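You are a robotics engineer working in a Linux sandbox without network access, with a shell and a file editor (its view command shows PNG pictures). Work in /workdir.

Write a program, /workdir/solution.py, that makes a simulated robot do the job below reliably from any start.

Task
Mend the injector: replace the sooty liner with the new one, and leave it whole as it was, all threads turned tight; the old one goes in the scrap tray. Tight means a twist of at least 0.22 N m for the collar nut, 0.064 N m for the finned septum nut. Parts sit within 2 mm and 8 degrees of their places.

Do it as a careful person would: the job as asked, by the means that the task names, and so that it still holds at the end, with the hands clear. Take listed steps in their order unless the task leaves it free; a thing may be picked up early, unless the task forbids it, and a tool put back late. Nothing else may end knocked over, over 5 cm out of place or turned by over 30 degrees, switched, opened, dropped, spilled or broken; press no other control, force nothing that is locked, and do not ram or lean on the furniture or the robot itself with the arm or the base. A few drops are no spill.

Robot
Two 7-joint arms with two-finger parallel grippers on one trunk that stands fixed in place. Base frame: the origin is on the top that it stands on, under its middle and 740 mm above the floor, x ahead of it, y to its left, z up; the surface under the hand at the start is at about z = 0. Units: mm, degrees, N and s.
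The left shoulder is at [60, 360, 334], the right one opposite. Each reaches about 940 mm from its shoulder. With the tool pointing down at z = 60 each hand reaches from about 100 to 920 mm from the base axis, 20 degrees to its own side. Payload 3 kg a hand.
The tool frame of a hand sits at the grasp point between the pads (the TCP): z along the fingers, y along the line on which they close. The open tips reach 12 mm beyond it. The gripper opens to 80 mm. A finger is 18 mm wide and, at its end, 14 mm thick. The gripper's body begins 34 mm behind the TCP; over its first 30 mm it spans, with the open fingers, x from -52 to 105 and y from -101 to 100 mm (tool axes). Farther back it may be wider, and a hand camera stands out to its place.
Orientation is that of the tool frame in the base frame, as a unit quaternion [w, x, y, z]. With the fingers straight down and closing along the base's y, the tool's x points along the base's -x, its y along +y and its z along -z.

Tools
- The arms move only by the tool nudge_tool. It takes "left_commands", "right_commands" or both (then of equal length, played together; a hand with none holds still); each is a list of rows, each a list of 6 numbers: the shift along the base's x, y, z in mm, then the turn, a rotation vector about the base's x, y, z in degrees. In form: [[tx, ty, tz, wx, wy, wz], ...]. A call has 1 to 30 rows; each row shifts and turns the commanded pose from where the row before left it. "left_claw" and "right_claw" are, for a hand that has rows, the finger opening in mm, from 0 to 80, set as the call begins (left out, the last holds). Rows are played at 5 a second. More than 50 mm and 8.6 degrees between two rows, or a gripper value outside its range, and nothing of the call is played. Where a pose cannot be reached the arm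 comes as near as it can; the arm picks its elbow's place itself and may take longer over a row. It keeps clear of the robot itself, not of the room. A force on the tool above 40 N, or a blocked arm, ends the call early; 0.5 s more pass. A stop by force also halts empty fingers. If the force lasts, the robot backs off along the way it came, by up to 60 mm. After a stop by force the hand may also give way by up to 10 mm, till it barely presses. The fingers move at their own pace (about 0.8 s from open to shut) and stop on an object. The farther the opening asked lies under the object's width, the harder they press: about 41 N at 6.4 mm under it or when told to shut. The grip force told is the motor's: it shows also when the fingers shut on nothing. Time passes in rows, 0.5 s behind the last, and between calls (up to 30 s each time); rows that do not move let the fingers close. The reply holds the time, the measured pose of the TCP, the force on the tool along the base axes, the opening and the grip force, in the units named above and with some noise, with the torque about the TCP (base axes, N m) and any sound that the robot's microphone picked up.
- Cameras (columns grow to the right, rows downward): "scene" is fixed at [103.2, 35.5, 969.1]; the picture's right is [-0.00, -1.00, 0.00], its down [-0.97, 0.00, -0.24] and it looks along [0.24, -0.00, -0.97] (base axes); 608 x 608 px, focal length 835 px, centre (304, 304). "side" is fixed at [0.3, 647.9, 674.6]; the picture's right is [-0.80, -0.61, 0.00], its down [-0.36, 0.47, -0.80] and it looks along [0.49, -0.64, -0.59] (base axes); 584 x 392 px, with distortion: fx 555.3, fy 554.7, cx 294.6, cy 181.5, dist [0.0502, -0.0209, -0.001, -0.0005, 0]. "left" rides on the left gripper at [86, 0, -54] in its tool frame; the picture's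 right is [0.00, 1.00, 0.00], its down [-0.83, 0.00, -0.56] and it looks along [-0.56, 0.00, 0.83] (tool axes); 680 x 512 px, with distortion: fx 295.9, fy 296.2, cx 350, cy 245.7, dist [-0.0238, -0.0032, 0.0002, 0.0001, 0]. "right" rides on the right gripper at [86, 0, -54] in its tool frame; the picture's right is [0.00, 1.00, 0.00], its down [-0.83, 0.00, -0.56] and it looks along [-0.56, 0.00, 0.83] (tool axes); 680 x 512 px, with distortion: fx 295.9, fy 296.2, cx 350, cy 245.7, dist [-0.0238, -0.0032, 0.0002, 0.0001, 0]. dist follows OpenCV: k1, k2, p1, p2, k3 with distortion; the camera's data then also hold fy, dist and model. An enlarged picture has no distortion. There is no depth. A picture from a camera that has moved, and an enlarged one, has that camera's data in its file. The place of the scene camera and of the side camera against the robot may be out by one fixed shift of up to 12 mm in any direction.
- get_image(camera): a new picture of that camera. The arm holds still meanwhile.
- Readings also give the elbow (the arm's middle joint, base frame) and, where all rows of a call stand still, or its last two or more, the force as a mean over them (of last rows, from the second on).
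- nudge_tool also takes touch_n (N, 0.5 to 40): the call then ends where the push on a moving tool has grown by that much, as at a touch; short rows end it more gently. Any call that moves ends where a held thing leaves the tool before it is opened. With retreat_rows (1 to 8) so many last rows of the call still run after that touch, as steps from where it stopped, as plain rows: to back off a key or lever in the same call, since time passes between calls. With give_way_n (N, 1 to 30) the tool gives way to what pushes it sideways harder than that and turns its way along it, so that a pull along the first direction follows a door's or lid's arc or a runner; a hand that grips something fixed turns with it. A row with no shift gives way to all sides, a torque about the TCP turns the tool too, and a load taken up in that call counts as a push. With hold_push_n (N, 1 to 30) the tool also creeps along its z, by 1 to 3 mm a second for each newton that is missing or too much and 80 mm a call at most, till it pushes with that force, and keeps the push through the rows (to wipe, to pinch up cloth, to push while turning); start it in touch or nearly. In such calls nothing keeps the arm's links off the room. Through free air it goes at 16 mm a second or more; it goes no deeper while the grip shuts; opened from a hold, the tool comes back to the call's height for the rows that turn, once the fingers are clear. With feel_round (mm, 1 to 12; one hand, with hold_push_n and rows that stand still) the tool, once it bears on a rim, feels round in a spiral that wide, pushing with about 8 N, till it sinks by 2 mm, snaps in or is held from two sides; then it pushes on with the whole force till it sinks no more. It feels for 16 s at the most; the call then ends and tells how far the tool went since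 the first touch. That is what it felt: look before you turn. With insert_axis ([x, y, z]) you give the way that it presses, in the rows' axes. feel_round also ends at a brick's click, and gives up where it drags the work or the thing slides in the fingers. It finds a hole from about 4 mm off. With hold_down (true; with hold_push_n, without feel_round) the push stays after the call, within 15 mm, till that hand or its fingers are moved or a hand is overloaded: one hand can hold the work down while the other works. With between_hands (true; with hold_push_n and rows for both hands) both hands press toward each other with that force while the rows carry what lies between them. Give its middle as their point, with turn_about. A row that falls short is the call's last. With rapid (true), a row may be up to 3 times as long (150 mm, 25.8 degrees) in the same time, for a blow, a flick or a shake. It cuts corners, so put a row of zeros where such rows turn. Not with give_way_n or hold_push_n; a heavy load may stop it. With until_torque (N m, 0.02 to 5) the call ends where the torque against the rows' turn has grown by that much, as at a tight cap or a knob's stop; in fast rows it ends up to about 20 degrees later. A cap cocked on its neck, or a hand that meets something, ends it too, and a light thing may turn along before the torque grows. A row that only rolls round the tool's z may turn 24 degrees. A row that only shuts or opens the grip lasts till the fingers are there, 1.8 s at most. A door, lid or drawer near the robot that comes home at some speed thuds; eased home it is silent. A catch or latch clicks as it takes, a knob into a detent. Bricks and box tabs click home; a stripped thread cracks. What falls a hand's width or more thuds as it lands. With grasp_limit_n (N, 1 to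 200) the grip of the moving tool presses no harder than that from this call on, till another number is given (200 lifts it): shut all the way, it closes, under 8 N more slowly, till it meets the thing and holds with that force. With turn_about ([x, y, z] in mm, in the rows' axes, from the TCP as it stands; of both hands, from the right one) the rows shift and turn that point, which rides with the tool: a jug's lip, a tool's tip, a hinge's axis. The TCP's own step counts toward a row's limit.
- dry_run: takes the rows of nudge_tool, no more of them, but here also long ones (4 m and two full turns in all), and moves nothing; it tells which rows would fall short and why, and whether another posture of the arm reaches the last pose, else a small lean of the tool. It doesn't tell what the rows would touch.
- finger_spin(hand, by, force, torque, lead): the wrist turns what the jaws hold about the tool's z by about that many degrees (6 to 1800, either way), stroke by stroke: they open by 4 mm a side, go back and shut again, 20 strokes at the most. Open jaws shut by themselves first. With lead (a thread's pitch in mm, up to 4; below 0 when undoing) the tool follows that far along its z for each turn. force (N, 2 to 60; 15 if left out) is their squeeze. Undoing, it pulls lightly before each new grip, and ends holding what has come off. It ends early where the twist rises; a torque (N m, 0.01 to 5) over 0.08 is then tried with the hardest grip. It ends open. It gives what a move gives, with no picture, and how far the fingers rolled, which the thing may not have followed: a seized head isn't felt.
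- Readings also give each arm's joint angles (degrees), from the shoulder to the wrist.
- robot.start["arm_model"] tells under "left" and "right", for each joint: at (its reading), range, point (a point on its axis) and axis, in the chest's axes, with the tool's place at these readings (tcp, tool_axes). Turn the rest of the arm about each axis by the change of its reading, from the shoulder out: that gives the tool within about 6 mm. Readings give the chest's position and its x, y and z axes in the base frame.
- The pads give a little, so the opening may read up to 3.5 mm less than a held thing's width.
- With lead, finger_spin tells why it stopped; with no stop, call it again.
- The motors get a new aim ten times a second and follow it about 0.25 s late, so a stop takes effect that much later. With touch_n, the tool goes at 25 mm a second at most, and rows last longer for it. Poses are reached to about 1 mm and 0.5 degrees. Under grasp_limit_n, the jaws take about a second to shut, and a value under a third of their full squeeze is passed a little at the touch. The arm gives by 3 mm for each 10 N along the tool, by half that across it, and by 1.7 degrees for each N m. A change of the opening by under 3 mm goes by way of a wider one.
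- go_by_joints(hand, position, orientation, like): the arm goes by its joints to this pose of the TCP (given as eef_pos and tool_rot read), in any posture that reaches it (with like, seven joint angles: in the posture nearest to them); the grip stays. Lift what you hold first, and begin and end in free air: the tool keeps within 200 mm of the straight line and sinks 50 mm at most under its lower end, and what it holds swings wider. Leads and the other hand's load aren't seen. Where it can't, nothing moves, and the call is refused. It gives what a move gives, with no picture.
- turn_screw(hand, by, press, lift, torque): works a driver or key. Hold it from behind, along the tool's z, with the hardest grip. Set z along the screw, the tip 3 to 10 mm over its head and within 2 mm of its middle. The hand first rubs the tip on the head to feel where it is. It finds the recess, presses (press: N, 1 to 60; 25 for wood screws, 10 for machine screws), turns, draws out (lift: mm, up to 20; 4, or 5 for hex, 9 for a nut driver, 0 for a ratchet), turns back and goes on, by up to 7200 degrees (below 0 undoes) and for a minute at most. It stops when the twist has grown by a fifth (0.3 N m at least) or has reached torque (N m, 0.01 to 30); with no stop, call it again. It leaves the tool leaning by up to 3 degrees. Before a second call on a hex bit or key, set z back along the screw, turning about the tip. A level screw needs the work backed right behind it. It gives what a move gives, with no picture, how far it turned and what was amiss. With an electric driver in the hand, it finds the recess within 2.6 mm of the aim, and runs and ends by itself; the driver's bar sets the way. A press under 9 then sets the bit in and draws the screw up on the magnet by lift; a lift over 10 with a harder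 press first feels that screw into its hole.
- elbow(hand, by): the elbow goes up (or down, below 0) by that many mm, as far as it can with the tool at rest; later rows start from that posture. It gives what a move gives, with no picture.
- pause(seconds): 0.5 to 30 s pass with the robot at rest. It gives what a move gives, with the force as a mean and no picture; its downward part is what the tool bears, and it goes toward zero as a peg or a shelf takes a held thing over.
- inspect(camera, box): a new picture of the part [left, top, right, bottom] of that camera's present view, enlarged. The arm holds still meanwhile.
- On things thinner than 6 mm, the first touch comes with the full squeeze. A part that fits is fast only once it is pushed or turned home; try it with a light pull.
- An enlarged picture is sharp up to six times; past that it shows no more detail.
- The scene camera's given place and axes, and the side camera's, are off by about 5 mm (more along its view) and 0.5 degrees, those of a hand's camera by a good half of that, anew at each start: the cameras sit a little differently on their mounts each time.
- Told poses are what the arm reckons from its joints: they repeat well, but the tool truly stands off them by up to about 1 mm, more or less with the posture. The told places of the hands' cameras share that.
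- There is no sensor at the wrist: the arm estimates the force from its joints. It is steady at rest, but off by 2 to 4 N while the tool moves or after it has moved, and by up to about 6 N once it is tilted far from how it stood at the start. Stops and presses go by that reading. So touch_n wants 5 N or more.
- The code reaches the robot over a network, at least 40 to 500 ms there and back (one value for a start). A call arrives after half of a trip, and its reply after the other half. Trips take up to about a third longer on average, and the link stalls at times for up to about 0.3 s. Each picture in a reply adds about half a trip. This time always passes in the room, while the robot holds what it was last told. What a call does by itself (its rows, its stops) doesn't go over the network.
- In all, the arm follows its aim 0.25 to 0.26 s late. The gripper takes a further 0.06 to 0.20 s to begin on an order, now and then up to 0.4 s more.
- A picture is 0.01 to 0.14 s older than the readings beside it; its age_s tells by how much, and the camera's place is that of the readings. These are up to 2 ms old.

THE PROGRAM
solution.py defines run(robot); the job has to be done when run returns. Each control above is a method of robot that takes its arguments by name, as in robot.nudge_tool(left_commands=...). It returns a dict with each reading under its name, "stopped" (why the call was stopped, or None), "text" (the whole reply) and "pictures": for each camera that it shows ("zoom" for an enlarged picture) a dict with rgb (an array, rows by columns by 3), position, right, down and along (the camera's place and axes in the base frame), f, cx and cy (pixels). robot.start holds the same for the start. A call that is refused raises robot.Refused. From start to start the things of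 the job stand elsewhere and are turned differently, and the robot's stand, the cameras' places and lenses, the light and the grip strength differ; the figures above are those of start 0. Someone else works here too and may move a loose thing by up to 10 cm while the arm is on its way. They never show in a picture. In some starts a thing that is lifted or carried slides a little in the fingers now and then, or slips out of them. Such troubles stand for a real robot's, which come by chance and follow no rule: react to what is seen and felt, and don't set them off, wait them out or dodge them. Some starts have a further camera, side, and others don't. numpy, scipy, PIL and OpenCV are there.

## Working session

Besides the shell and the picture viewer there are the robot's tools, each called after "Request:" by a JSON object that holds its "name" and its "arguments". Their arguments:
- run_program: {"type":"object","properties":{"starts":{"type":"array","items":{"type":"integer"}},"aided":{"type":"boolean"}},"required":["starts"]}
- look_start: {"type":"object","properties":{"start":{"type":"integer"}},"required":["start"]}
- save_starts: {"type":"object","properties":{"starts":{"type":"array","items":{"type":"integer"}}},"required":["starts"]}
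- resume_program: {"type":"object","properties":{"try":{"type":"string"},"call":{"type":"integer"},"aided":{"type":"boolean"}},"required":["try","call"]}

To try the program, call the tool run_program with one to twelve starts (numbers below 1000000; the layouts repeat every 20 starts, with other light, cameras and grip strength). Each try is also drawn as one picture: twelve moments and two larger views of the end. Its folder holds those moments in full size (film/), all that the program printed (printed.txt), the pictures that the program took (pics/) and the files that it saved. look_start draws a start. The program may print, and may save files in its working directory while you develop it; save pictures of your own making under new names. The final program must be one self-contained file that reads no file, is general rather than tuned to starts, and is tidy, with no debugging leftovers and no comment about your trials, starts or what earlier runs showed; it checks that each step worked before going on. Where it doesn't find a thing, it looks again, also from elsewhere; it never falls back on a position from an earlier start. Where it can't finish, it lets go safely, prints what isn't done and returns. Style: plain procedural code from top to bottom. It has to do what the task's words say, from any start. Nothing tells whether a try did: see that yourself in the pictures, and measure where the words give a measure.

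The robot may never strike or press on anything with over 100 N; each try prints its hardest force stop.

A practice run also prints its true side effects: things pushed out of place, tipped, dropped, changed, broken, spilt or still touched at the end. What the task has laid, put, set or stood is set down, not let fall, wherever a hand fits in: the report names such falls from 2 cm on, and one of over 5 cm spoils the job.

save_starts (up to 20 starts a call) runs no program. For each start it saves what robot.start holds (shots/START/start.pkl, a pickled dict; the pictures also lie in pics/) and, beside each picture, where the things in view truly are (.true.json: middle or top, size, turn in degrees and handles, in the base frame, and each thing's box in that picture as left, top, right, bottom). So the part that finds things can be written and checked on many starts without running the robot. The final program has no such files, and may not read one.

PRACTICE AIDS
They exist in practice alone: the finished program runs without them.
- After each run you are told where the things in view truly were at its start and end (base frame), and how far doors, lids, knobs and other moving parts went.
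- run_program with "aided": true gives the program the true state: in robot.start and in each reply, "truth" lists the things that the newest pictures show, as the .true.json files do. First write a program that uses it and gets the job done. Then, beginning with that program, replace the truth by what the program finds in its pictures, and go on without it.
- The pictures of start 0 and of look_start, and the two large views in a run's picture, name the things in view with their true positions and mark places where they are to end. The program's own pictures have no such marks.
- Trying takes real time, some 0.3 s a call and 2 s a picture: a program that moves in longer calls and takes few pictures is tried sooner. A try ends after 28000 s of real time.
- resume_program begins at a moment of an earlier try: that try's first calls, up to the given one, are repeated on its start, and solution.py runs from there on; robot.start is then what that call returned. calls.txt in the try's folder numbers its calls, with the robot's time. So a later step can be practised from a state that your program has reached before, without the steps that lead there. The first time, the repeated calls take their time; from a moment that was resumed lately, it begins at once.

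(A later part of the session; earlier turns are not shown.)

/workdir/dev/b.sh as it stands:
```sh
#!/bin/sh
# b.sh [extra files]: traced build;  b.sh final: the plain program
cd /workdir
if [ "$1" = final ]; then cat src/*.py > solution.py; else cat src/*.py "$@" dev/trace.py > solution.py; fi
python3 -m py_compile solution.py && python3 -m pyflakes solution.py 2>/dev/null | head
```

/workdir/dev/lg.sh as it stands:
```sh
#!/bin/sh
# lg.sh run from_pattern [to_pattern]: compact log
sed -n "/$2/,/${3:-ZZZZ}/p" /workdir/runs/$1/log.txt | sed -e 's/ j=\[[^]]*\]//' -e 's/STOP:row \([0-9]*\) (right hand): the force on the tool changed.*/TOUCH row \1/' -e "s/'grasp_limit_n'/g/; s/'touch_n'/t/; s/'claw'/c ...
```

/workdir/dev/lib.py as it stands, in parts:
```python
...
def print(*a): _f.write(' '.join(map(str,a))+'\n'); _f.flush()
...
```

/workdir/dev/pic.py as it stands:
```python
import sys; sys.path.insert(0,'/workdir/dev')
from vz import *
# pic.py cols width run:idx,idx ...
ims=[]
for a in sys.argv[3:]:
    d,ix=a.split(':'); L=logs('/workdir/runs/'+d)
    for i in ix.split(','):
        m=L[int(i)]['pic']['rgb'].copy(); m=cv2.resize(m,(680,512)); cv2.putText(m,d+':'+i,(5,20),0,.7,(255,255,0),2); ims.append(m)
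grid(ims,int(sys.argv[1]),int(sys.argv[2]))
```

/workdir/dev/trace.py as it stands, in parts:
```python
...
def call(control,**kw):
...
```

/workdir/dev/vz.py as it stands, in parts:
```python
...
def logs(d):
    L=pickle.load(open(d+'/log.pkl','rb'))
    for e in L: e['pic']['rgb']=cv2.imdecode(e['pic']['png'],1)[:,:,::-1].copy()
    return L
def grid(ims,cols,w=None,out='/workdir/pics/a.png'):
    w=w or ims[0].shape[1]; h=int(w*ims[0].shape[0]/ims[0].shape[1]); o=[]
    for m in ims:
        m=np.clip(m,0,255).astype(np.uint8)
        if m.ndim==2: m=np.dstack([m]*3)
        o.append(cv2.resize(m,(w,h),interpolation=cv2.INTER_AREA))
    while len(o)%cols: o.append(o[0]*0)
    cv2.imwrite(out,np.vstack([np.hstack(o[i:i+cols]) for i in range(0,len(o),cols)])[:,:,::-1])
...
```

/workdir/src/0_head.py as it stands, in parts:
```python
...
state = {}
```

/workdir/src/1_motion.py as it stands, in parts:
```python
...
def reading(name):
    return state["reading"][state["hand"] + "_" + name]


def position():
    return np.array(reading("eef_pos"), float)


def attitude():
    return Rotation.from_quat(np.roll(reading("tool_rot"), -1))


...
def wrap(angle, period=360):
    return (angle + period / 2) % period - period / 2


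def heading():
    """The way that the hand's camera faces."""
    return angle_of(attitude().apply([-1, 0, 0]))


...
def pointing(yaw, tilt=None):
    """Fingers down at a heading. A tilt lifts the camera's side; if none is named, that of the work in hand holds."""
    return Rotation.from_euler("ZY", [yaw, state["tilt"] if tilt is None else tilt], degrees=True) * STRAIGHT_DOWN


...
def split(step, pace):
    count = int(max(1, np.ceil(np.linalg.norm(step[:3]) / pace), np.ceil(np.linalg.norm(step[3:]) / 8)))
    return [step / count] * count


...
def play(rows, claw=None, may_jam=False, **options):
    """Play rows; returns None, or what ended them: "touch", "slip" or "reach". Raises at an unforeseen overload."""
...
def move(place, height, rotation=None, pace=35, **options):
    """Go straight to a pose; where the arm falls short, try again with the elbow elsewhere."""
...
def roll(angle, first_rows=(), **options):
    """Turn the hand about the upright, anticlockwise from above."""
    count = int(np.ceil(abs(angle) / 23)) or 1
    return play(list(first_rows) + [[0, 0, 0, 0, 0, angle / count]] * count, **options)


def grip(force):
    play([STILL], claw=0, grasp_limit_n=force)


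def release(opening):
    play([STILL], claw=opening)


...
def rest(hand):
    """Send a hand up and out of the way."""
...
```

Request:
{"name": "resume_program", "arguments": {"try": "032_start408", "call": 205, "aided": true}}

```text
start 408: the program ran to its end; ended at 413 s after 97 calls; force stops 0; side effects: none; picture: runs/033_start408/film.png
truly, at the start (base frame, mm): injector base middle [284.0, 65.0, 42.0], turned -150.0 degrees; liner middle [353.0, 262.0, 47.0], turned -63.0 degrees; collar nut middle [284.0, 65.0, 83.0], turned -150.0 degrees; finned septum nut middle [284.0, 65.0, 123.0], turned -150.0 degrees; heat guard middle [284.0, 65.0, 77.0], turned -150.0 degrees; scrap tray top [345.0, -124.0, 4.0], turned -109.0 degrees; green wipes box middle [630.0, 485.0, 40.0], turned -82.0 degrees; injector leaflet middle [621.0, 173.0, 133.0], turned -90.0 degrees; purple glove carton middle [630.0, -285.0, 35.0], turned -96.0 degrees; new liner stand middle [346.0, 259.0, 21.0], turned -63.0 degrees; scrap tray middle [345.0, -124.0, 11.0], turned -109.0 degrees
truly, at the end (base frame, mm): injector base middle [284.0, 64.0, 42.0], turned -151.0 degrees; liner middle [284.0, 64.0, 61.0], turned -67.0 degrees; collar nut middle [284.0, 64.0, 83.0], turned -144.0 degrees; finned septum nut middle [284.0, 63.0, 123.0], turned -152.0 degrees; heat guard middle [423.0, 101.0, 37.0], turned -110.0 degrees; sooty liner middle [346.0, -122.0, 8.0], turned 165.0 degrees; scrap tray top [344.0, -127.0, 4.0], turned -109.0 degrees; scrap tray middle [344.0, -127.0, 11.0], turned -109.0 degrees; new liner stand middle [346.0, 259.0, 21.0], turned -63.0 degrees; injector leaflet middle [621.0, 173.0, 133.0], turned -90.0 degrees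; green wipes box middle [630.0, 485.0, 40.0], turned -82.0 degrees
start [('inject', -149.0), ('inject', -150.0), ('collar', -140.0), ('finned', -150.0)]
20 8.6N tz0.00 [] [('inject', -149.0), ('inject', -150.0), ('collar', -140.0), ('finned', -150.0)]
20 11.9N tz0.00 [] [('inject', -149.0), ('inject', -150.0), ('collar', -140.0), ('finned', -150.0)]
20 14.5N tz0.07 [] [('inject', -148.0), ('inject', -150.0), ('collar', -138.0), ('finned', -150.0)]
20 17.2N tz0.21 [] [('inject', -148.0), ('inject', -149.0), ('collar', -136.0), ('finned', -149.0)]
20 17.5N tz-0.02 [] [('inject', -148.0), ('inject', -149.0), ('collar', -120.0), ('finned', -149.0)]
20 23.0N tz0.19 [] [('inject', -148.0), ('inject', -149.0), ('collar', -100.0), ('finned', -149.0)]
20 30.0N tz0.36 [] [('inject', -148.0), ('inject', -149.0), ('collar', -80.0), ('finned', -149.0)]
20 30.0N tz0.08 [] [('inject', -148.0), ('inject', -149.0), ('collar', -60.0), ('finned', -149.0)]
-25 6.3N tz0.18 [] [('inject', -148.0), ('inject', -149.0), ('collar', -85.0), ('finned', -149.0)]
-25 8.9N tz0.19 [] [('inject', -148.0), ('inject', -149.0), ('collar', -107.0), ('finned', -149.0)]
-25 11.0N tz0.33 [] [('inject', -148.0), ('inject', -149.0), ('collar', -129.0), ('finned', -149.0)]
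-25 13.2N tz0.22 [] [('inject', -148.0), ('inject', -149.0), ('collar', -130.0), ('finned', -149.0)]
-25 17.0N tz0.38 [] [('inject', -148.0), ('inject', -149.0), ('collar', -132.0), ('finned', -149.0)]
-25 18.2N tz-0.05 [] [('inject', -148.0), ('inject', -150.0), ('collar', -133.0), ('finned', -150.0)]
-25 23.6N tz0.13 [] [('inject', -148.0), ('inject', -150.0), ('collar', -138.0), ('finned', -150.0)]
-25 30.3N tz0.22 [] [('inject', -149.0), ('inject', -150.0), ('collar', -142.0), ('finned', -150.0)]
-25 29.6N tz0.23 [] [('inject', -149.0), ('inject', -150.0), ('collar', -142.0), ('finned', -150.0)]
-25 30.3N tz0.13 [] [('inject', -150.0), ('inject', -151.0), ('collar', -143.0), ('finned', -151.0)]
-25 29.8N tz0.07 [] [('inject', -151.0), ('inject', -152.0), ('collar', -144.0), ('finned', -152.0)]
The injector is mended.
```

```bash
cd /workdir && cat > dev/x7.py <<'EOF'

def yaws(tag):
    r=state['robot'].get_image(camera='right')
    T={t['name']:t for t in r['truth']}
    b=T['injector base']['yaw']
    print(tag,'base',b,'rel',[round(wrap(T[n]['yaw']-b)) for n in('injector head','collar nut','finned septum nut') if n in T])
def st(a,f):
    grip(f); g=reading('gripper_force'); roll(a); release(44); roll(-a); yaws('%d %.1fN'%(a,g))
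def x7():
    yaws('start'); y=heading()
    st(45,30)
    for tq in (0.12,0.18,0.22,0.26,0.3,0.35,0.4,0.5):
        r=call('finger_spin',hand='right',by=60,force=20,torque=tq,lead=1.3); release(44); roll(wrap(y-heading()))
        yaws('spin %.2f %s'%(tq,(r['stopped'] or '')[:50]))
    print([l for l in r['text'].split('\n') if not l.startswith(('left','right','chest'))])
    st(45,30)
    for tq in (0.15,0.2,0.25,0.3,0.35,0.4,0.45):
        grip(45); h=heading(); o=play([[0,0,0,0,0,-1.5]]*30,may_jam=True,until_torque=tq); d=wrap(heading()-h); tz=reading('ft_torque')[2]; release(44); roll(wrap(y-heading()))
        yaws('until %.2f %s %.0f tz %.2f'%(tq,o,d,tz))
EOF
python3 dev/r.py 032_start408 205 '[x7]' dev/x7.py
```

```text
resume 032_start408 205
```

Request:
{"name": "resume_program", "arguments": {"try": "032_start408", "call": 205, "aided": true}}

```text
start 408: the program ran to its end; ended at 467 s after 79 calls; force stops 0; side effects: none; picture: runs/034_start408/film.png
truly, at the start (base frame, mm): injector base middle [284.0, 65.0, 42.0], turned -150.0 degrees; liner middle [353.0, 262.0, 47.0], turned -63.0 degrees; collar nut middle [284.0, 65.0, 83.0], turned -150.0 degrees; finned septum nut middle [284.0, 65.0, 123.0], turned -150.0 degrees; heat guard middle [284.0, 65.0, 77.0], turned -150.0 degrees; scrap tray top [345.0, -124.0, 4.0], turned -109.0 degrees; green wipes box middle [630.0, 485.0, 40.0], turned -82.0 degrees; injector leaflet middle [621.0, 173.0, 133.0], turned -90.0 degrees; purple glove carton middle [630.0, -285.0, 35.0], turned -96.0 degrees; new liner stand middle [346.0, 259.0, 21.0], turned -63.0 degrees; scrap tray middle [345.0, -124.0, 11.0], turned -109.0 degrees
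truly, at the end (base frame, mm): injector base middle [283.0, 64.0, 42.0], turned -149.0 degrees; injector head middle [284.0, 64.0, 102.0], turned -150.0 degrees; collar nut middle [283.0, 64.0, 83.0], turned -139.0 degrees; finned septum nut middle [284.0, 64.0, 123.0], turned -150.0 degrees; heat guard middle [423.0, 101.0, 37.0], turned -110.0 degrees; sooty liner middle [346.0, -122.0, 8.0], turned 165.0 degrees; scrap tray top [344.0, -127.0, 4.0], turned -109.0 degrees; scrap tray middle [344.0, -127.0, 11.0], turned -109.0 degrees; new liner stand middle [346.0, 259.0, 21.0], turned -63.0 degrees; injector leaflet middle [621.0, 173.0, 133.0], turned -90.0 degrees; green wipes box middle [630.0, 485.0, 40.0], turned -82.0 degrees
start base -149.0 rel [-1, 9, -1]
45 29.8N base -149.0 rel [-1, 54, -1]
spin 0.12 the twist at the wrist rose to the torque asked fo base -149.0 rel [-1, 22, -1]
spin 0.18 the twist at the wrist rose to the torque asked fo base -149.0 rel [-1, 23, -1]
spin 0.22 the twist at the wrist rose to the torque asked fo base -149.0 rel [-1, 14, -1]
spin 0.26  base -149.0 rel [-1, 14, -1]
spin 0.30  base -149.0 rel [-1, 13, -1]
spin 0.35  base -149.0 rel [-1, 13, -1]
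spin 0.40  base -149.0 rel [-1, 12, -1]
spin 0.50  base -149.0 rel [-1, 12, -1]
['t: 416.1', 'fingers rolled: 60.0', 'strokes: 1']
45 29.8N base -149.0 rel [-1, 56, -1]
until 0.15 touch -1 tz 0.12 base -149.0 rel [-1, 55, -1]
until 0.20 touch -18 tz 0.01 base -149.0 rel [-1, 37, -1]
until 0.25 touch -23 tz -0.16 base -149.0 rel [-1, 18, -1]
until 0.30 touch -7 tz 0.00 base -149.0 rel [-1, 11, -1]
until 0.35 touch -1 tz -0.13 base -149.0 rel [-1, 11, -1]
until 0.40 touch -1 tz -0.22 base -149.0 rel [-1, 10, -1]
until 0.45 touch -2 tz -0.15 base -149.0 rel [-1, 10, -1]
The injector is mended.
```

```bash
cd /workdir; grep -n -B1 -A1 "^> fit_head" runs/032_start408/log.txt | cut -c1-120; grep -B12 "^> fit_head" runs/032_start408/log.txt | grep "#" | tail -1 | cut -c1-60; cat > dev/x8.py <<'EOF'

def x8():
    y,a=state['grips']['head']; state['grips']['head']=(y+60,a)
EOF
```

```text
190- < find_band view [286.0, 67.0] 100 8 = [284.74, 63.77]
191:> fit_head
192- > fetch head 181
 #145 pic17 right [263, 129, 443, 265]
```

```bash
cd /workdir && python3 dev/r.py 032_start408 145 '[x8,fit_head,tighten_collar,tighten_septum_nut,fit_guard]' dev/x8.py
```

```text
resume 032_start408 145
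```

Request:
{"name": "resume_program", "arguments": {"try": "032_start408", "call": 145}}

```text
start 408: the program ran to its end; ended at 388 s after 110 calls; force stops 0; side effects: none; picture: runs/035_start408/film.png
truly, at the start (base frame, mm): injector base middle [284.0, 65.0, 42.0], turned -150.0 degrees; liner middle [353.0, 262.0, 47.0], turned -63.0 degrees; collar nut middle [284.0, 65.0, 83.0], turned -150.0 degrees; finned septum nut middle [284.0, 65.0, 123.0], turned -150.0 degrees; heat guard middle [284.0, 65.0, 77.0], turned -150.0 degrees; scrap tray top [345.0, -124.0, 4.0], turned -109.0 degrees; green wipes box middle [630.0, 485.0, 40.0], turned -82.0 degrees; injector leaflet middle [621.0, 173.0, 133.0], turned -90.0 degrees; purple glove carton middle [630.0, -285.0, 35.0], turned -96.0 degrees; new liner stand middle [346.0, 259.0, 21.0], turned -63.0 degrees; scrap tray middle [345.0, -124.0, 11.0], turned -109.0 degrees
truly, at the end (base frame, mm): injector base middle [283.0, 64.0, 42.0], turned -150.0 degrees; liner middle [284.0, 64.0, 61.0], turned -65.0 degrees; collar nut middle [283.0, 64.0, 83.0], turned -142.0 degrees; finned septum nut middle [284.0, 64.0, 123.0], turned -151.0 degrees; heat guard middle [283.0, 64.0, 77.0], turned -149.0 degrees; sooty liner middle [346.0, -122.0, 8.0], turned 165.0 degrees; scrap tray top [344.0, -127.0, 4.0], turned -109.0 degrees; scrap tray middle [344.0, -127.0, 11.0], turned -109.0 degrees; new liner stand middle [346.0, 259.0, 21.0], turned -63.0 degrees; injector leaflet middle [621.0, 173.0, 133.0], turned -90.0 degrees; green wipes box middle [630.0, 485.0, 40.0], turned -82.0 degrees
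The injector is mended.
```

```bash
cd /workdir && W=170 dev/lg.sh 035_start408 "> enter" "> stroke" | head -42
```

```text
  > enter [284.55,63.66] 122.13 146 13
   #161 t=220.9 [-0.3,0.4,-27.5,0.3]{t: 6} -> p=[284.0,64.2,152.8] y=122.1 F=[0.4,0.0,0.1] Tz=0.22 o=29.3 g=17.0  
   #162 t=221.7 [0.6,-0.5,-3.8,0.0]{t: 6} -> p=[284.8,63.9,149.5] y=122.2 F=[0.0,0.2,-0.4] Tz=-0.04 o=29.3 g=18.0  
   #163 t=223.1 [-0.2,-0.2,-16.5,-0.1]{t: 6} -> p=[284.0,64.0,132.9] y=122.1 F=[0.9,-0.1,-0.4] Tz=0.11 o=29.3 g=17.7  
  < enter = True
  #164 t=224.3 [0.0,0.0,-10.9,0.0]{t: 7} -> p=[283.8,63.6,129.5] y=122.1 F=[-0.3,-1.0,1.8] Tz=0.01 o=29.3 g=16.9 TOUCH row 3
 #165 t=225.5 [0.0,0.0,0.0,0.0]{c: 55} -> p=[283.7,63.6,129.4] y=122.1 F=[-0.2,-0.1,0.3] Tz=0.0 o=55.2 g=0.0  
 #166 t=226.6 [0.0,0.0,61.6,0.0] -> p=[284.4,63.0,190.7] y=122.1 F=[0.0,-1.0,-2.1] Tz=0.13 o=55.2 g=0.1  
 #167 t=228.8 [14.6,30.5,0.3,-59.9] -> p=[298.4,94.5,190.7] y=62.0 F=[0.0,-2.1,-0.6] Tz=0.0 o=55.2 g=0.1  
 #168 pic4 right [0,0,680,512]
 < find_plate view injector [285.0,67.0] 150 = ([284.0,64.0],31.00)
 #169 pic5 right [249,123,440,266]
 < find_opening view nut [284.0,64.0] 131 15 = [284.85,65.08]
 > seat_keys [284.85,65.08] 62.12
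  > feel_nut [284.85,65.08] 62.12
   #170 t=231.1 [-13.5,-29.4,-37.7,0.1]{c: 48} -> p=[285.0,64.0,153.6] y=62.3 F=[1.1,0.1,0.6] Tz=0.19 o=48.0 g=0.0  
   #171 t=233.5 [-0.1,1.1,-40.6,-0.1]{t: 6} -> p=[284.8,65.3,112.7] y=62.3 F=[0.6,-1.2,1.3] Tz=0.05 o=48.0 g=0.0  
   #172 t=234.5 [0.1,-0.2,-6.7,-0.1]{t: 6} -> p=[284.7,64.8,105.9] y=62.3 F=[1.1,-0.5,1.2] Tz=0.16 o=48.0 g=0.2  
   #173 t=235.7 [0.2,0.3,-13.9,-0.1]{t: 6} -> p=[284.8,65.5,100.7] y=61.8 F=[0.3,-0.2,3.1] Tz=0.25 o=48.0 g=0.1 TOUCH row 3
  < feel_nut = 100.70
  #174 t=236.7 [0.0,0.0,29.2,0.0] -> p=[285.4,65.1,129.8] y=61.7 F=[0.4,-0.1,-1.4] Tz=-0.01 o=48.0 g=0.1  
  #175 t=238.8 [0.0,0.0,0.0,150.4] -> p=[284.8,65.4,130.0] y=-147.2 F=[0.6,0.2,-0.9] Tz=0.07 o=48.0 g=0.0  
  #176 t=240.8 [0.0,0.0,0.0,0.0]{g: 12,c: 0} -> p=[285.0,65.3,129.7] y=-147.8 F=[0.5,-0.4,-1.0] Tz=0.02 o=29.5 g=11.9  
  #177 t=243.4 [0.0,0.0,-2.0,-200.0] -> p=[285.8,65.1,127.7] y=12.1 F=[1.1,-1.9,0.1] Tz=0.29 o=29.5 g=11.0  
  #178 t=244.3 [0.0,0.0,0.0,8.5] -> p=[284.4,65.2,127.8] y=20.6 F=[0.4,-0.4,1.4] Tz=-0.03 o=29.3 g=11.0  
  #179 t=245.3 [0.0,0.0,0.0,0.0]{c: 48} -> p=[284.7,65.3,127.8] y=20.6 F=[0.1,-0.9,0.9] Tz=0.06 o=48.5 g=0.1  
  #180 t=246.3 [0.0,0.0,0.0,41.5] -> p=[285.5,65.1,128.0] y=62.7 F=[1.0,-0.6,-0.7] Tz=0.02 o=48.5 g=0.0  
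  #181 t=247.4 [0.0,0.0,28.0,0.0] -> p=[285.0,64.7,155.6] y=62.3 F=[0.8,-0.2,-2.0] Tz=0.11 o=48.5 g=0.0  
  > feel_nut [284.85,65.08] 62.12
   #182 t=248.2 [-0.1,0.4,-2.6,-0.1]{c: 48} -> p=[284.7,65.0,153.2] y=62.3 F=[0.6,0.1,-0.4] Tz=0.13 o=48.5 g=0.1  
   #183 t=250.6 [0.2,0.1,-40.2,-0.1]{t: 6} -> p=[285.0,65.6,112.5] y=62.2 F=[0.6,-0.1,1.8] Tz=0.2 o=48.5 g=0.1  
   #184 t=251.6 [-0.1,-0.5,-6.5,-0.0]{t: 6} -> p=[284.9,64.9,106.5] y=62.3 F=[1.0,-0.1,1.6] Tz=0.06 o=48.5 g=0.2  
   #185 t=253.0 [-0.0,0.2,-14.5,-0.1]{t: 6} -> p=[284.7,65.6,96.9] y=61.7 F=[0.4,-1.4,1.5] Tz=0.14 o=48.5 g=0.1 TOUCH row 3
  < feel_nut = 96.90
  #186 t=254.0 [0.0,0.0,29.2,0.0] -> p=[284.4,65.4,126.3] y=61.7 F=[0.3,-1.2,-2.1] Tz=-0.07 o=48.5 g=0.0  
  #187 t=254.8 [0.0,0.0,0.0,20.4] -> p=[284.4,65.4,126.1] y=82.5 F=[-1.1,-1.4,-0.2] Tz=0.11 o=48.5 g=0.1  
  #188 t=256.9 [0.0,0.0,0.0,0.0]{g: 12,c: 0} -> p=[284.9,65.4,125.8] y=82.1 F=[-0.6,-1.1,0.6] Tz=0.22 o=29.8 g=11.1  
  #189 t=257.9 [0.0,0.0,0.0,-30.0] -> p=[284.9,65.4,126.0] y=52.3 F=[0.9,-0.2,0.4] Tz=0.09 o=29.3 g=10.2  
  #190 t=258.7 [0.0,0.0,0.0,8.5] -> p=[284.8,65.2,126.0] y=60.7 F=[-0.1,-0.4,0.4] Tz=-0.05 o=29.3 g=9.4  
  #191 t=259.7 [0.0,0.0,0.0,0.0]{c: 48} -> p=[284.8,65.3,126.0] y=60.7 F=[0.5,0.1,0.2] Tz=-0.01 o=48.2 g=0.1  
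> tighten_collar
 #192 t=261.3 [0.1,-0.2,-20.6,1.5]{t: 6} -> p=[284.2,65.5,105.2] y=62.3 F=[0.4,-0.4,2.5] Tz=0.11 o=48.2 g=0.1  
```

```bash
cd /workdir && cat > dev/x9.py <<'EOF'

def x9():
    rest('left')
    state['hand']='left'
    R=pointing(-90,56)   # left camera looks level toward -y
    call('go_by_joints',hand='left',position=[420,330,260],orientation=np.roll(R.as_quat(),1).tolist())
    state['hand']='right'
    for yaw,tilt in ((0,0),(45,0),(90,0),(135,0),(-45,0),(-90,0),(-90,-60),(90,60),(90,85)):
        o=move(np.array([420.,-20]),260,pointing(yaw,tilt),claw=70)
        call('inspect',camera='left',box=[150,60,550,400]); call('inspect',camera='side',box=[0,0,584,392])
        print(yaw,tilt,o,position(),attitude().as_quat())
def job(): return [('x',x9)]
EOF
dev/b.sh dev/x9.py
```

```text
(no output)
```

Request:
{"name": "run_program", "arguments": {"starts": [0], "aided": true}}

```text
start 0: the program ran to its end; ended at 45 s after 43 calls; force stops 0; side effects: none; picture: runs/036_start0/film.png
truly, at the start (base frame, mm): injector base middle [385.0, 111.0, 42.0], turned -110.0 degrees; liner middle [348.0, 290.0, 47.0], turned -90.0 degrees; injector head middle [385.0, 111.0, 102.0], turned -110.0 degrees; collar nut middle [385.0, 111.0, 83.0], turned -110.0 degrees; finned septum nut middle [385.0, 111.0, 123.0], turned -110.0 degrees; heat guard middle [385.0, 111.0, 77.0], turned -110.0 degrees; scrap tray top [327.0, -129.0, 4.0], turned -74.0 degrees; injector leaflet middle [601.0, 98.0, 133.0], turned -83.0 degrees; purple glove carton middle [630.0, -285.0, 35.0], turned -96.0 degrees; green wipes box middle [630.0, 485.0, 40.0], turned -82.0 degrees; new liner stand middle [340.0, 290.0, 21.0], turned -90.0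 degrees; scrap tray middle [327.0, -129.0, 11.0], turned -74.0 degrees
truly, at the end (base frame, mm): injector base middle [385.0, 111.0, 42.0], turned -110.0 degrees; liner middle [348.0, 290.0, 47.0], turned -90.0 degrees; injector head middle [385.0, 111.0, 102.0], turned -110.0 degrees; collar nut middle [385.0, 111.0, 83.0], turned -110.0 degrees; finned septum nut middle [385.0, 111.0, 123.0], turned -110.0 degrees; heat guard middle [385.0, 111.0, 77.0], turned -110.0 degrees; scrap tray top [327.0, -129.0, 4.0], turned -74.0 degrees; new liner stand middle [340.0, 290.0, 21.0], turned -90.0 degrees; injector leaflet middle [601.0, 98.0, 133.0], turned -83.0 degrees; scrap tray middle [327.0, -129.0, 11.0], turned -74.0 degrees; green wipes box middle [630.0, 485.0, 40.0], turned -82.0 degrees; purple glove carton middle [630.0, -285.0, 35.0], turned -96.0 degrees
0 0 None [419.5 -19.2 259.3] [ 0.001      0.9999985 -0.001      0.001    ]
45 0 None [420.9 -20.  259.8] [-0.38496997  0.92292801  0.00099992 -0.00099992]
90 0 None [419.9 -19.8 260.7] [-0.70610416  0.70810445  0.00100015 -0.0020003 ]
135 0 None [419.9 -20.3 259.9] [ 0.92498751 -0.37999487  0.00099999 -0.00099999]
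-45 0 None [419.7 -20.4 259.8] [ 0.3841164   0.9232798  -0.00300091  0.        ]
-90 0 None [420.8 -19.5 259.7] [ 0.70810587  0.70610557  0.         -0.00100015]
-90 -60 reach [420.1 -19.6 259.7] [ 0.69693345  0.69693345 -0.11698883  0.12198835]
90 60 reach [420.4 -19.9 259.7] [-0.23010714  0.95644533 -0.17308059 -0.04802236]
90 85 reach [420.4 -19.9 259.6] [-0.231003    0.95601243 -0.17400226 -0.04900064]
The injector is mended.
```

```bash
cd /workdir && python3 dev/pic.py 3 620 036_start0:0,2,4,6,8,10,1,5,13
```

```text
(no output)
```

View /workdir/pics/a.png

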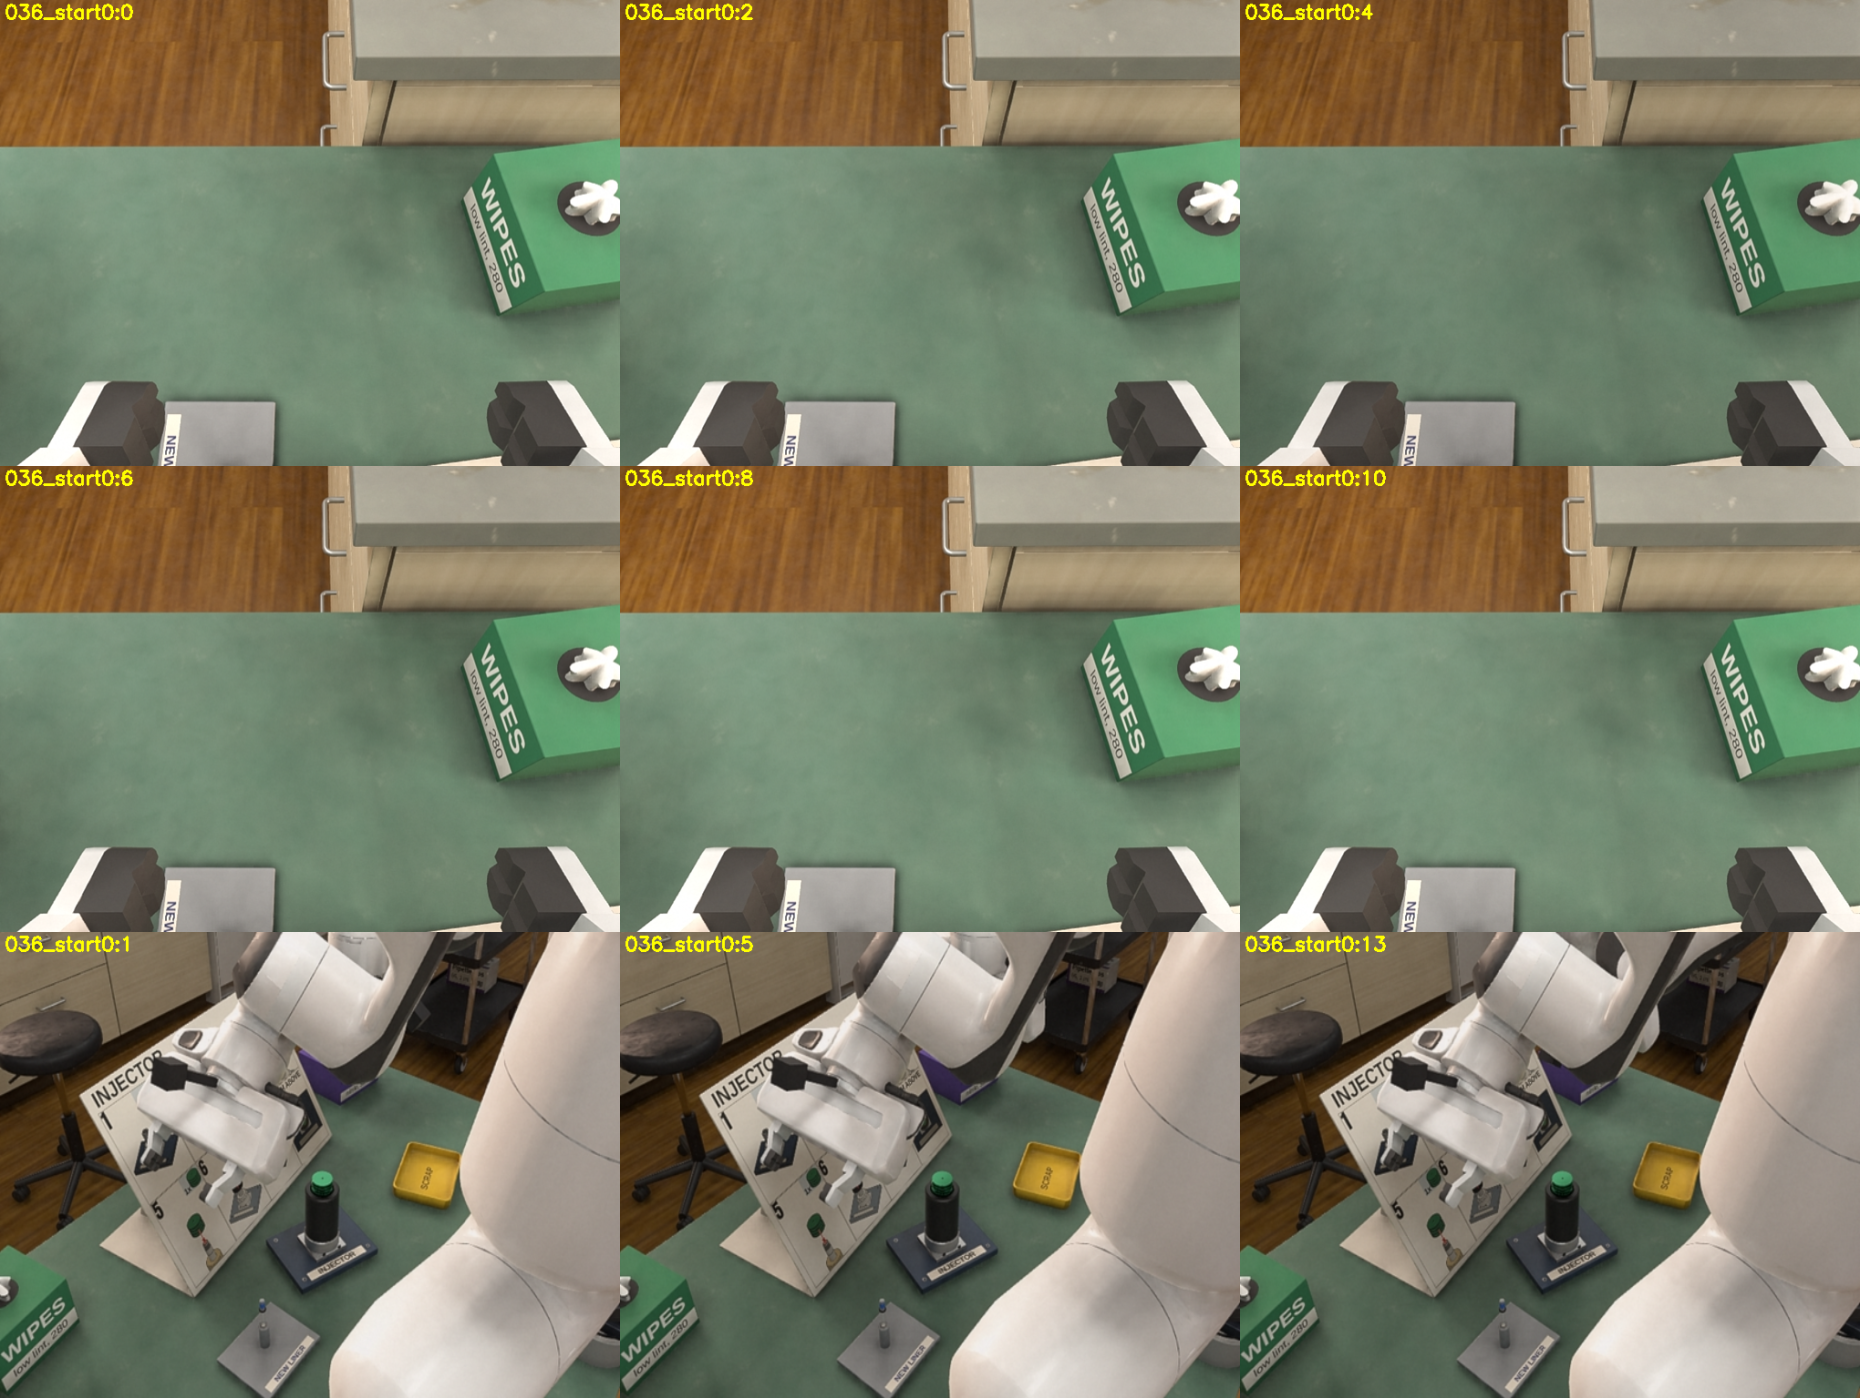

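```bash
cd /workdir && cat > dev/x9.py <<'EOF'

def x9():
    rest('left')
    state['hand']='left'
    R=pointing(-90,-45)
    call('go_by_joints',hand='left',position=[420,330,300],orientation=np.roll(R.as_quat(),1).tolist())
    state['hand']='right'
    for yaw,tilt in ((0,0),(45,0),(90,0),(135,0),(180,0),(-90,0)):
        o=move(np.array([420.,-20]),230,pointing(yaw,tilt),claw=70)
        call('inspect',camera='left',box=[170,60,530,331]); state.setdefault('rp',[]).append((position(),attitude().as_matrix()))
    import pickle; pickle.dump(state['rp'],open('rp.pkl','wb'))
def job(): return [('x',x9)]
EOF
dev/b.sh dev/x9.py
```

```text
(no output)
```

Request:
{"name": "run_program", "arguments": {"starts": [0], "aided": true}}

```text
start 0: the program ran to its end; ended at 29 s after 17 calls; force stops 0; side effects: none; picture: runs/037_start0/film.png
truly, at the start (base frame, mm): injector base middle [385.0, 111.0, 42.0], turned -110.0 degrees; liner middle [348.0, 290.0, 47.0], turned -90.0 degrees; injector head middle [385.0, 111.0, 102.0], turned -110.0 degrees; collar nut middle [385.0, 111.0, 83.0], turned -110.0 degrees; finned septum nut middle [385.0, 111.0, 123.0], turned -110.0 degrees; heat guard middle [385.0, 111.0, 77.0], turned -110.0 degrees; scrap tray top [327.0, -129.0, 4.0], turned -74.0 degrees; injector leaflet middle [601.0, 98.0, 133.0], turned -83.0 degrees; purple glove carton middle [630.0, -285.0, 35.0], turned -96.0 degrees; green wipes box middle [630.0, 485.0, 40.0], turned -82.0 degrees; new liner stand middle [340.0, 290.0, 21.0], turned -90.0 degrees; scrap tray middle [327.0, -129.0, 11.0], turned -74.0 degrees
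truly, at the end (base frame, mm): injector base middle [385.0, 111.0, 42.0], turned -110.0 degrees; liner middle [348.0, 290.0, 47.0], turned -90.0 degrees; injector head middle [385.0, 111.0, 102.0], turned -110.0 degrees; collar nut middle [385.0, 111.0, 83.0], turned -110.0 degrees; finned septum nut middle [385.0, 111.0, 123.0], turned -110.0 degrees; heat guard middle [385.0, 111.0, 77.0], turned -110.0 degrees; scrap tray top [327.0, -129.0, 4.0], turned -74.0 degrees; injector leaflet middle [601.0, 98.0, 133.0], turned -83.0 degrees; scrap tray middle [327.0, -129.0, 11.0], turned -74.0 degrees; new liner stand middle [340.0, 290.0, 21.0], turned -90.0 degrees; green wipes box middle [630.0, 485.0, 40.0], turned -82.0 degrees; purple glove carton middle [630.0, -285.0, 35.0], turned -96.0 degrees
The injector is mended.
```

```bash
cd /workdir && cat > dev/t11.py <<'EOF'
import sys; sys.path.insert(0,'/workdir/dev')
from vz import *
d=sorted(glob.glob('/workdir/runs/037_*'))[0]; L=logs(d); RP=pickle.load(open(d+'/rp.pkl','rb'))
def box(lo,hi):
    c=np.array([[x,y,z] for x in (lo[0],hi[0]) for y in (lo[1],hi[1]) for z in (lo[2],hi[2])],float)
    return [(c[i],c[j]) for i in range(8) for j in range(i) if bin(i^j).count('1')==1]
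B=[((-32,-104,-103),(32,101,-34)),((67,-19,-75),(105,19,-34)),((-10,-62,-34),(10,62,12))]
ims=[]
for e,(p,R) in zip(L,RP):
    q=e['pic']; m=q['rgb'].copy(); A=np.array([q['right'],q['down'],q['along']])
    def px(t): l=A@(p+R@t-np.array(q['position'])); return tuple(int(v) for v in np.array([q['cx'],q['cy']])+q['f']*l[:2]/l[2])
    for b in B:
        for a,c in box(*b): cv2.line(m,px(a),px(c),(255,0,0),1)
    ims.append(m)
grid(ims,3,640)
EOF
python3 dev/t11.py
```

```text
(no output)
```

View /workdir/pics/a.png

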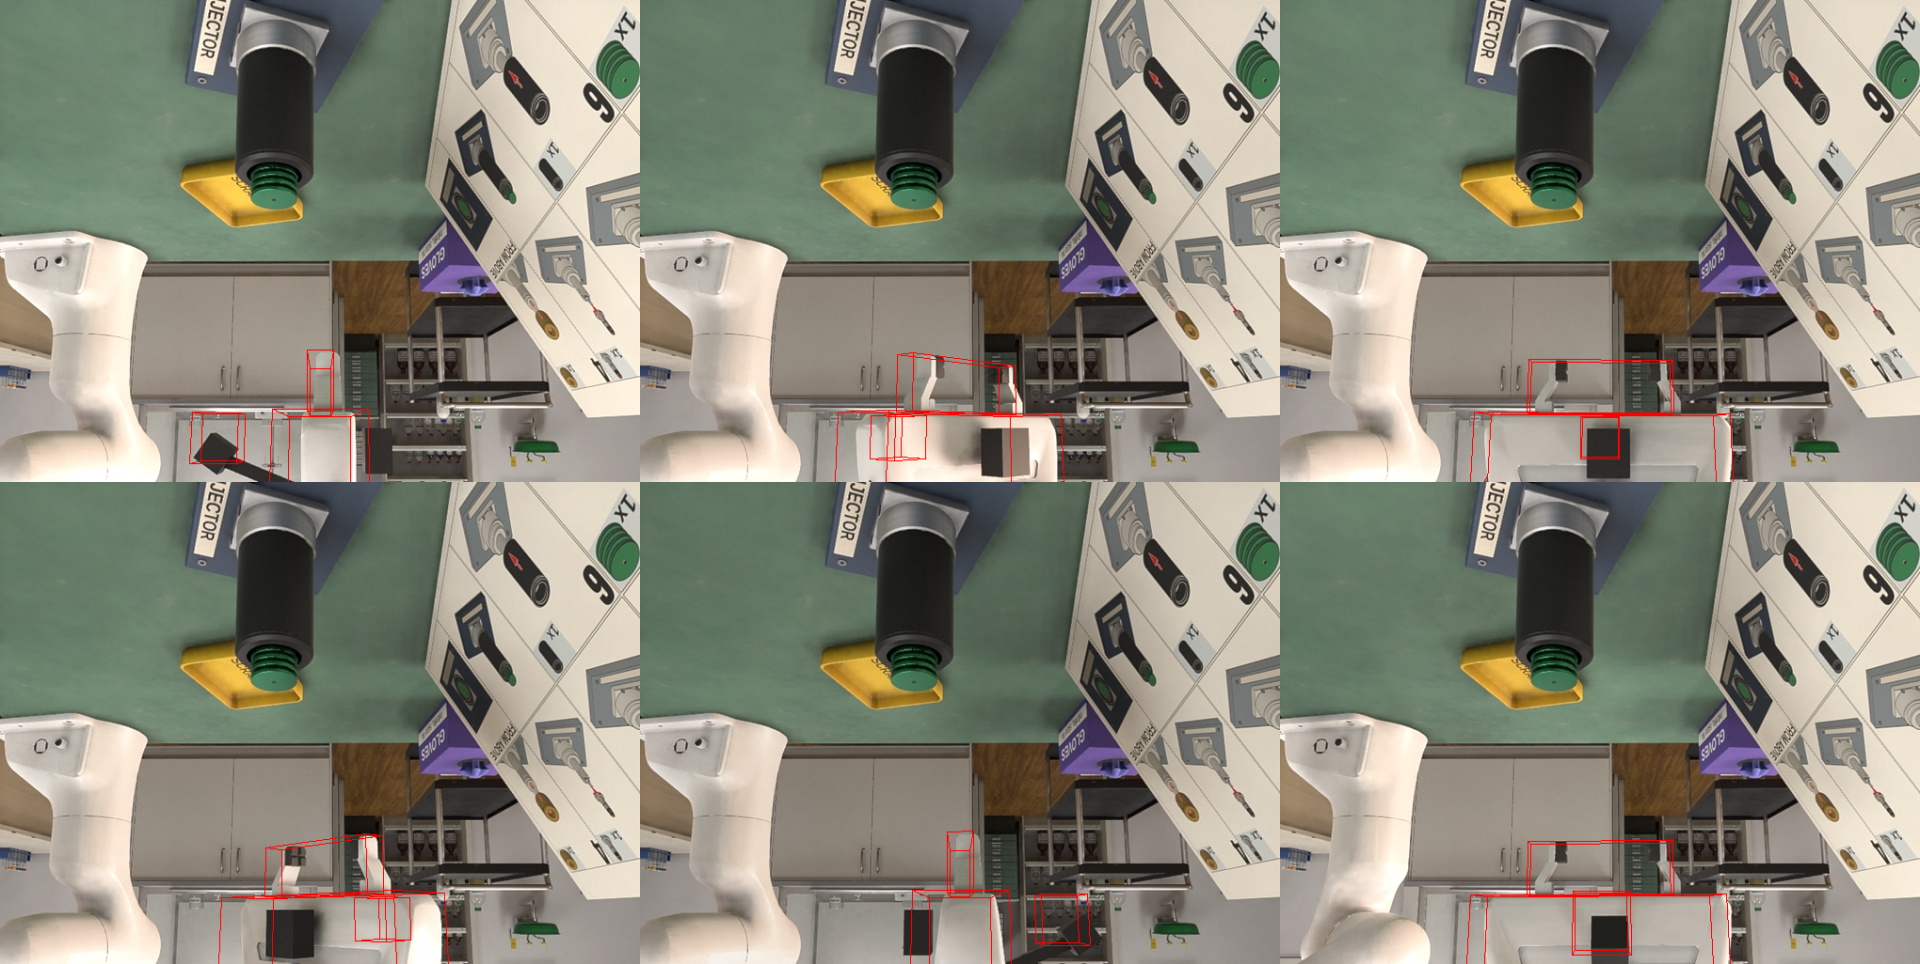

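```bash
cd /workdir; cp -r src src_v4; cat dev/t10.py dev/t4.py; nproc; free -g | head -2; ls runs | grep -E "^0(22|29|30)" | tr '\n' ' '
```

```text
import sys,time; sys.path.insert(0,'/workdir/dev')
from vz import *
load_src(globals())
def in_reach(p): return True
for s in range(20):
    st,T=shots(s); state['bare']=np.zeros((181,181),bool); v=make_view(st['pictures']['scene']); v['tint']-=mat_tint(v)
    state.update({'hand':'right','parked':{},'plates':{n:find_plate(v,n,MAP_MIDDLE,450) for n in ('injector','stand','tray')},'stand top':86.5,'tilt':0,"white": np.zeros(MAP_PLACES.shape[:2], bool)})
    note_bench(v); state['first seen']=[p for p,_ in state['plates'].values()]
    sp=open_spots('guard'); h=skyline({}); out=[]
    t0=time.time()
    for turn,tilt,et in RIGHTINGS:
        rs=[]
        for grips,w in ((standing_ends(sp,turn,et),None),([lying_grip(np.r_[p,25,y],turn,tilt) for p,y in sp],50)):
            r=[]
            for g in grips:
                if -115<wrap(g[2]-bearing(g[0])-45)+45<175:
                    ps=[(np.append(g[0],z),pointing(g[2],l)) for z,l in((215,0),(215,g[3]),(g[1],g[3]))]
                    r.append(min(min(headroom(p,h),wrist_room(p)) for p in ps))
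            rs.append('%d/%d'%(max(r),sum(np.array(r)>3)))
        out.append(' '.join(rs))
    print(s,len(sp)//12,out,round(time.time()-t0,1))
import sys,time; sys.path.insert(0,'/workdir/dev')
from vz import *
exec(''.join(open(f).read() for f in sorted(glob.glob('/workdir/src/*.py'))))
def in_reach(p): return True
ims=[]
def C(p): return tuple(map(int,((p-MAP_PLACES[0,0])/5)))
for s in range(20):
    st,T=shots(s); state['bare']=np.zeros((181,181),bool); v=make_view(st['pictures']['scene']); v['tint']-=mat_tint(v)
    state.update({'hand':'right','parked':{},'plates':{n:find_plate(v,n,MAP_MIDDLE,450) for n in ('injector','stand','tray')},'stand top':86.5,'tilt':0,"bare": np.zeros(MAP_PLACES.shape[:2], bool), "white": np.zeros(MAP_PLACES.shape[:2], bool)})
    note_bench(v); state['first seen']=[p for p,_ in state['plates'].values()]
    im=np.dstack([skyline({})*.9]*3).astype(np.uint8).copy(); im[~state['bare']&~furniture()]=(0,0,160)
    out=[]; t0=time.time()
    for n in PARTS:
        sp=list(parking_spots(n,state['parked'],10))
        for p,y in sp: c=C(p); im[c[1],c[0]]=(0,255,0) if n=='guard' else (255,255,0)
        b=choose_spot(n); out.append((len(sp),b[0].tolist(),round(b[1])))
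        state['parked'][n]=b; cv2.circle(im,C(b[0]),PARTS[n][0]//10,(255,0,0),-1)
    ps=laying_moves(*state["plates"]["tray"]); room=min(headroom(p,skyline(state['parked'])) for p in ps); wr=min(wrist_room(p) for p in ps); e=ps[-1][1].apply([-1,0,0]); ex=(round(wr),round(wrap(angle_of(e)-state["plates"]["tray"][1],180)),round(wrap(angle_of(e)-bearing(state["plates"]["tray"][0]))),round(np.degrees(np.arcsin(-e[2]))))
    for q in ps[-1][0]+ps[-1][1].apply(HAND_BODY): c=C(q[:2]); im[c[1],c[0]]=(255,0,255)
    print(s,out,'lay room',round(room),ex,round(time.time()-t0,1)); ims.append(cv2.resize(im[::-1,::-1].transpose(1,0,2),None,fx=2,fy=2,interpolation=cv2.INTER_NEAREST))
grid(ims,5,362)
2
               total        used        free      shared  buff/cache   available
Mem:               3           0           3           0           0           3
022_start400 022_start401 022_start402 022_start403 022_start405 022_start407 022_start408 022_start409 022_start411 022_start413 022_start416 022_start419 029_start501 029_start503 029_start504 029_start506 029_start507 029_start509 029_start511 029_start512 029_start513 029_start515 029_start516 029_start517 030_start521 030_start522 030_start526 030_start528 030_start529 030_start530 030_start531 030_start533 030_start534 030_start536 030_start537 030_start539 
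```

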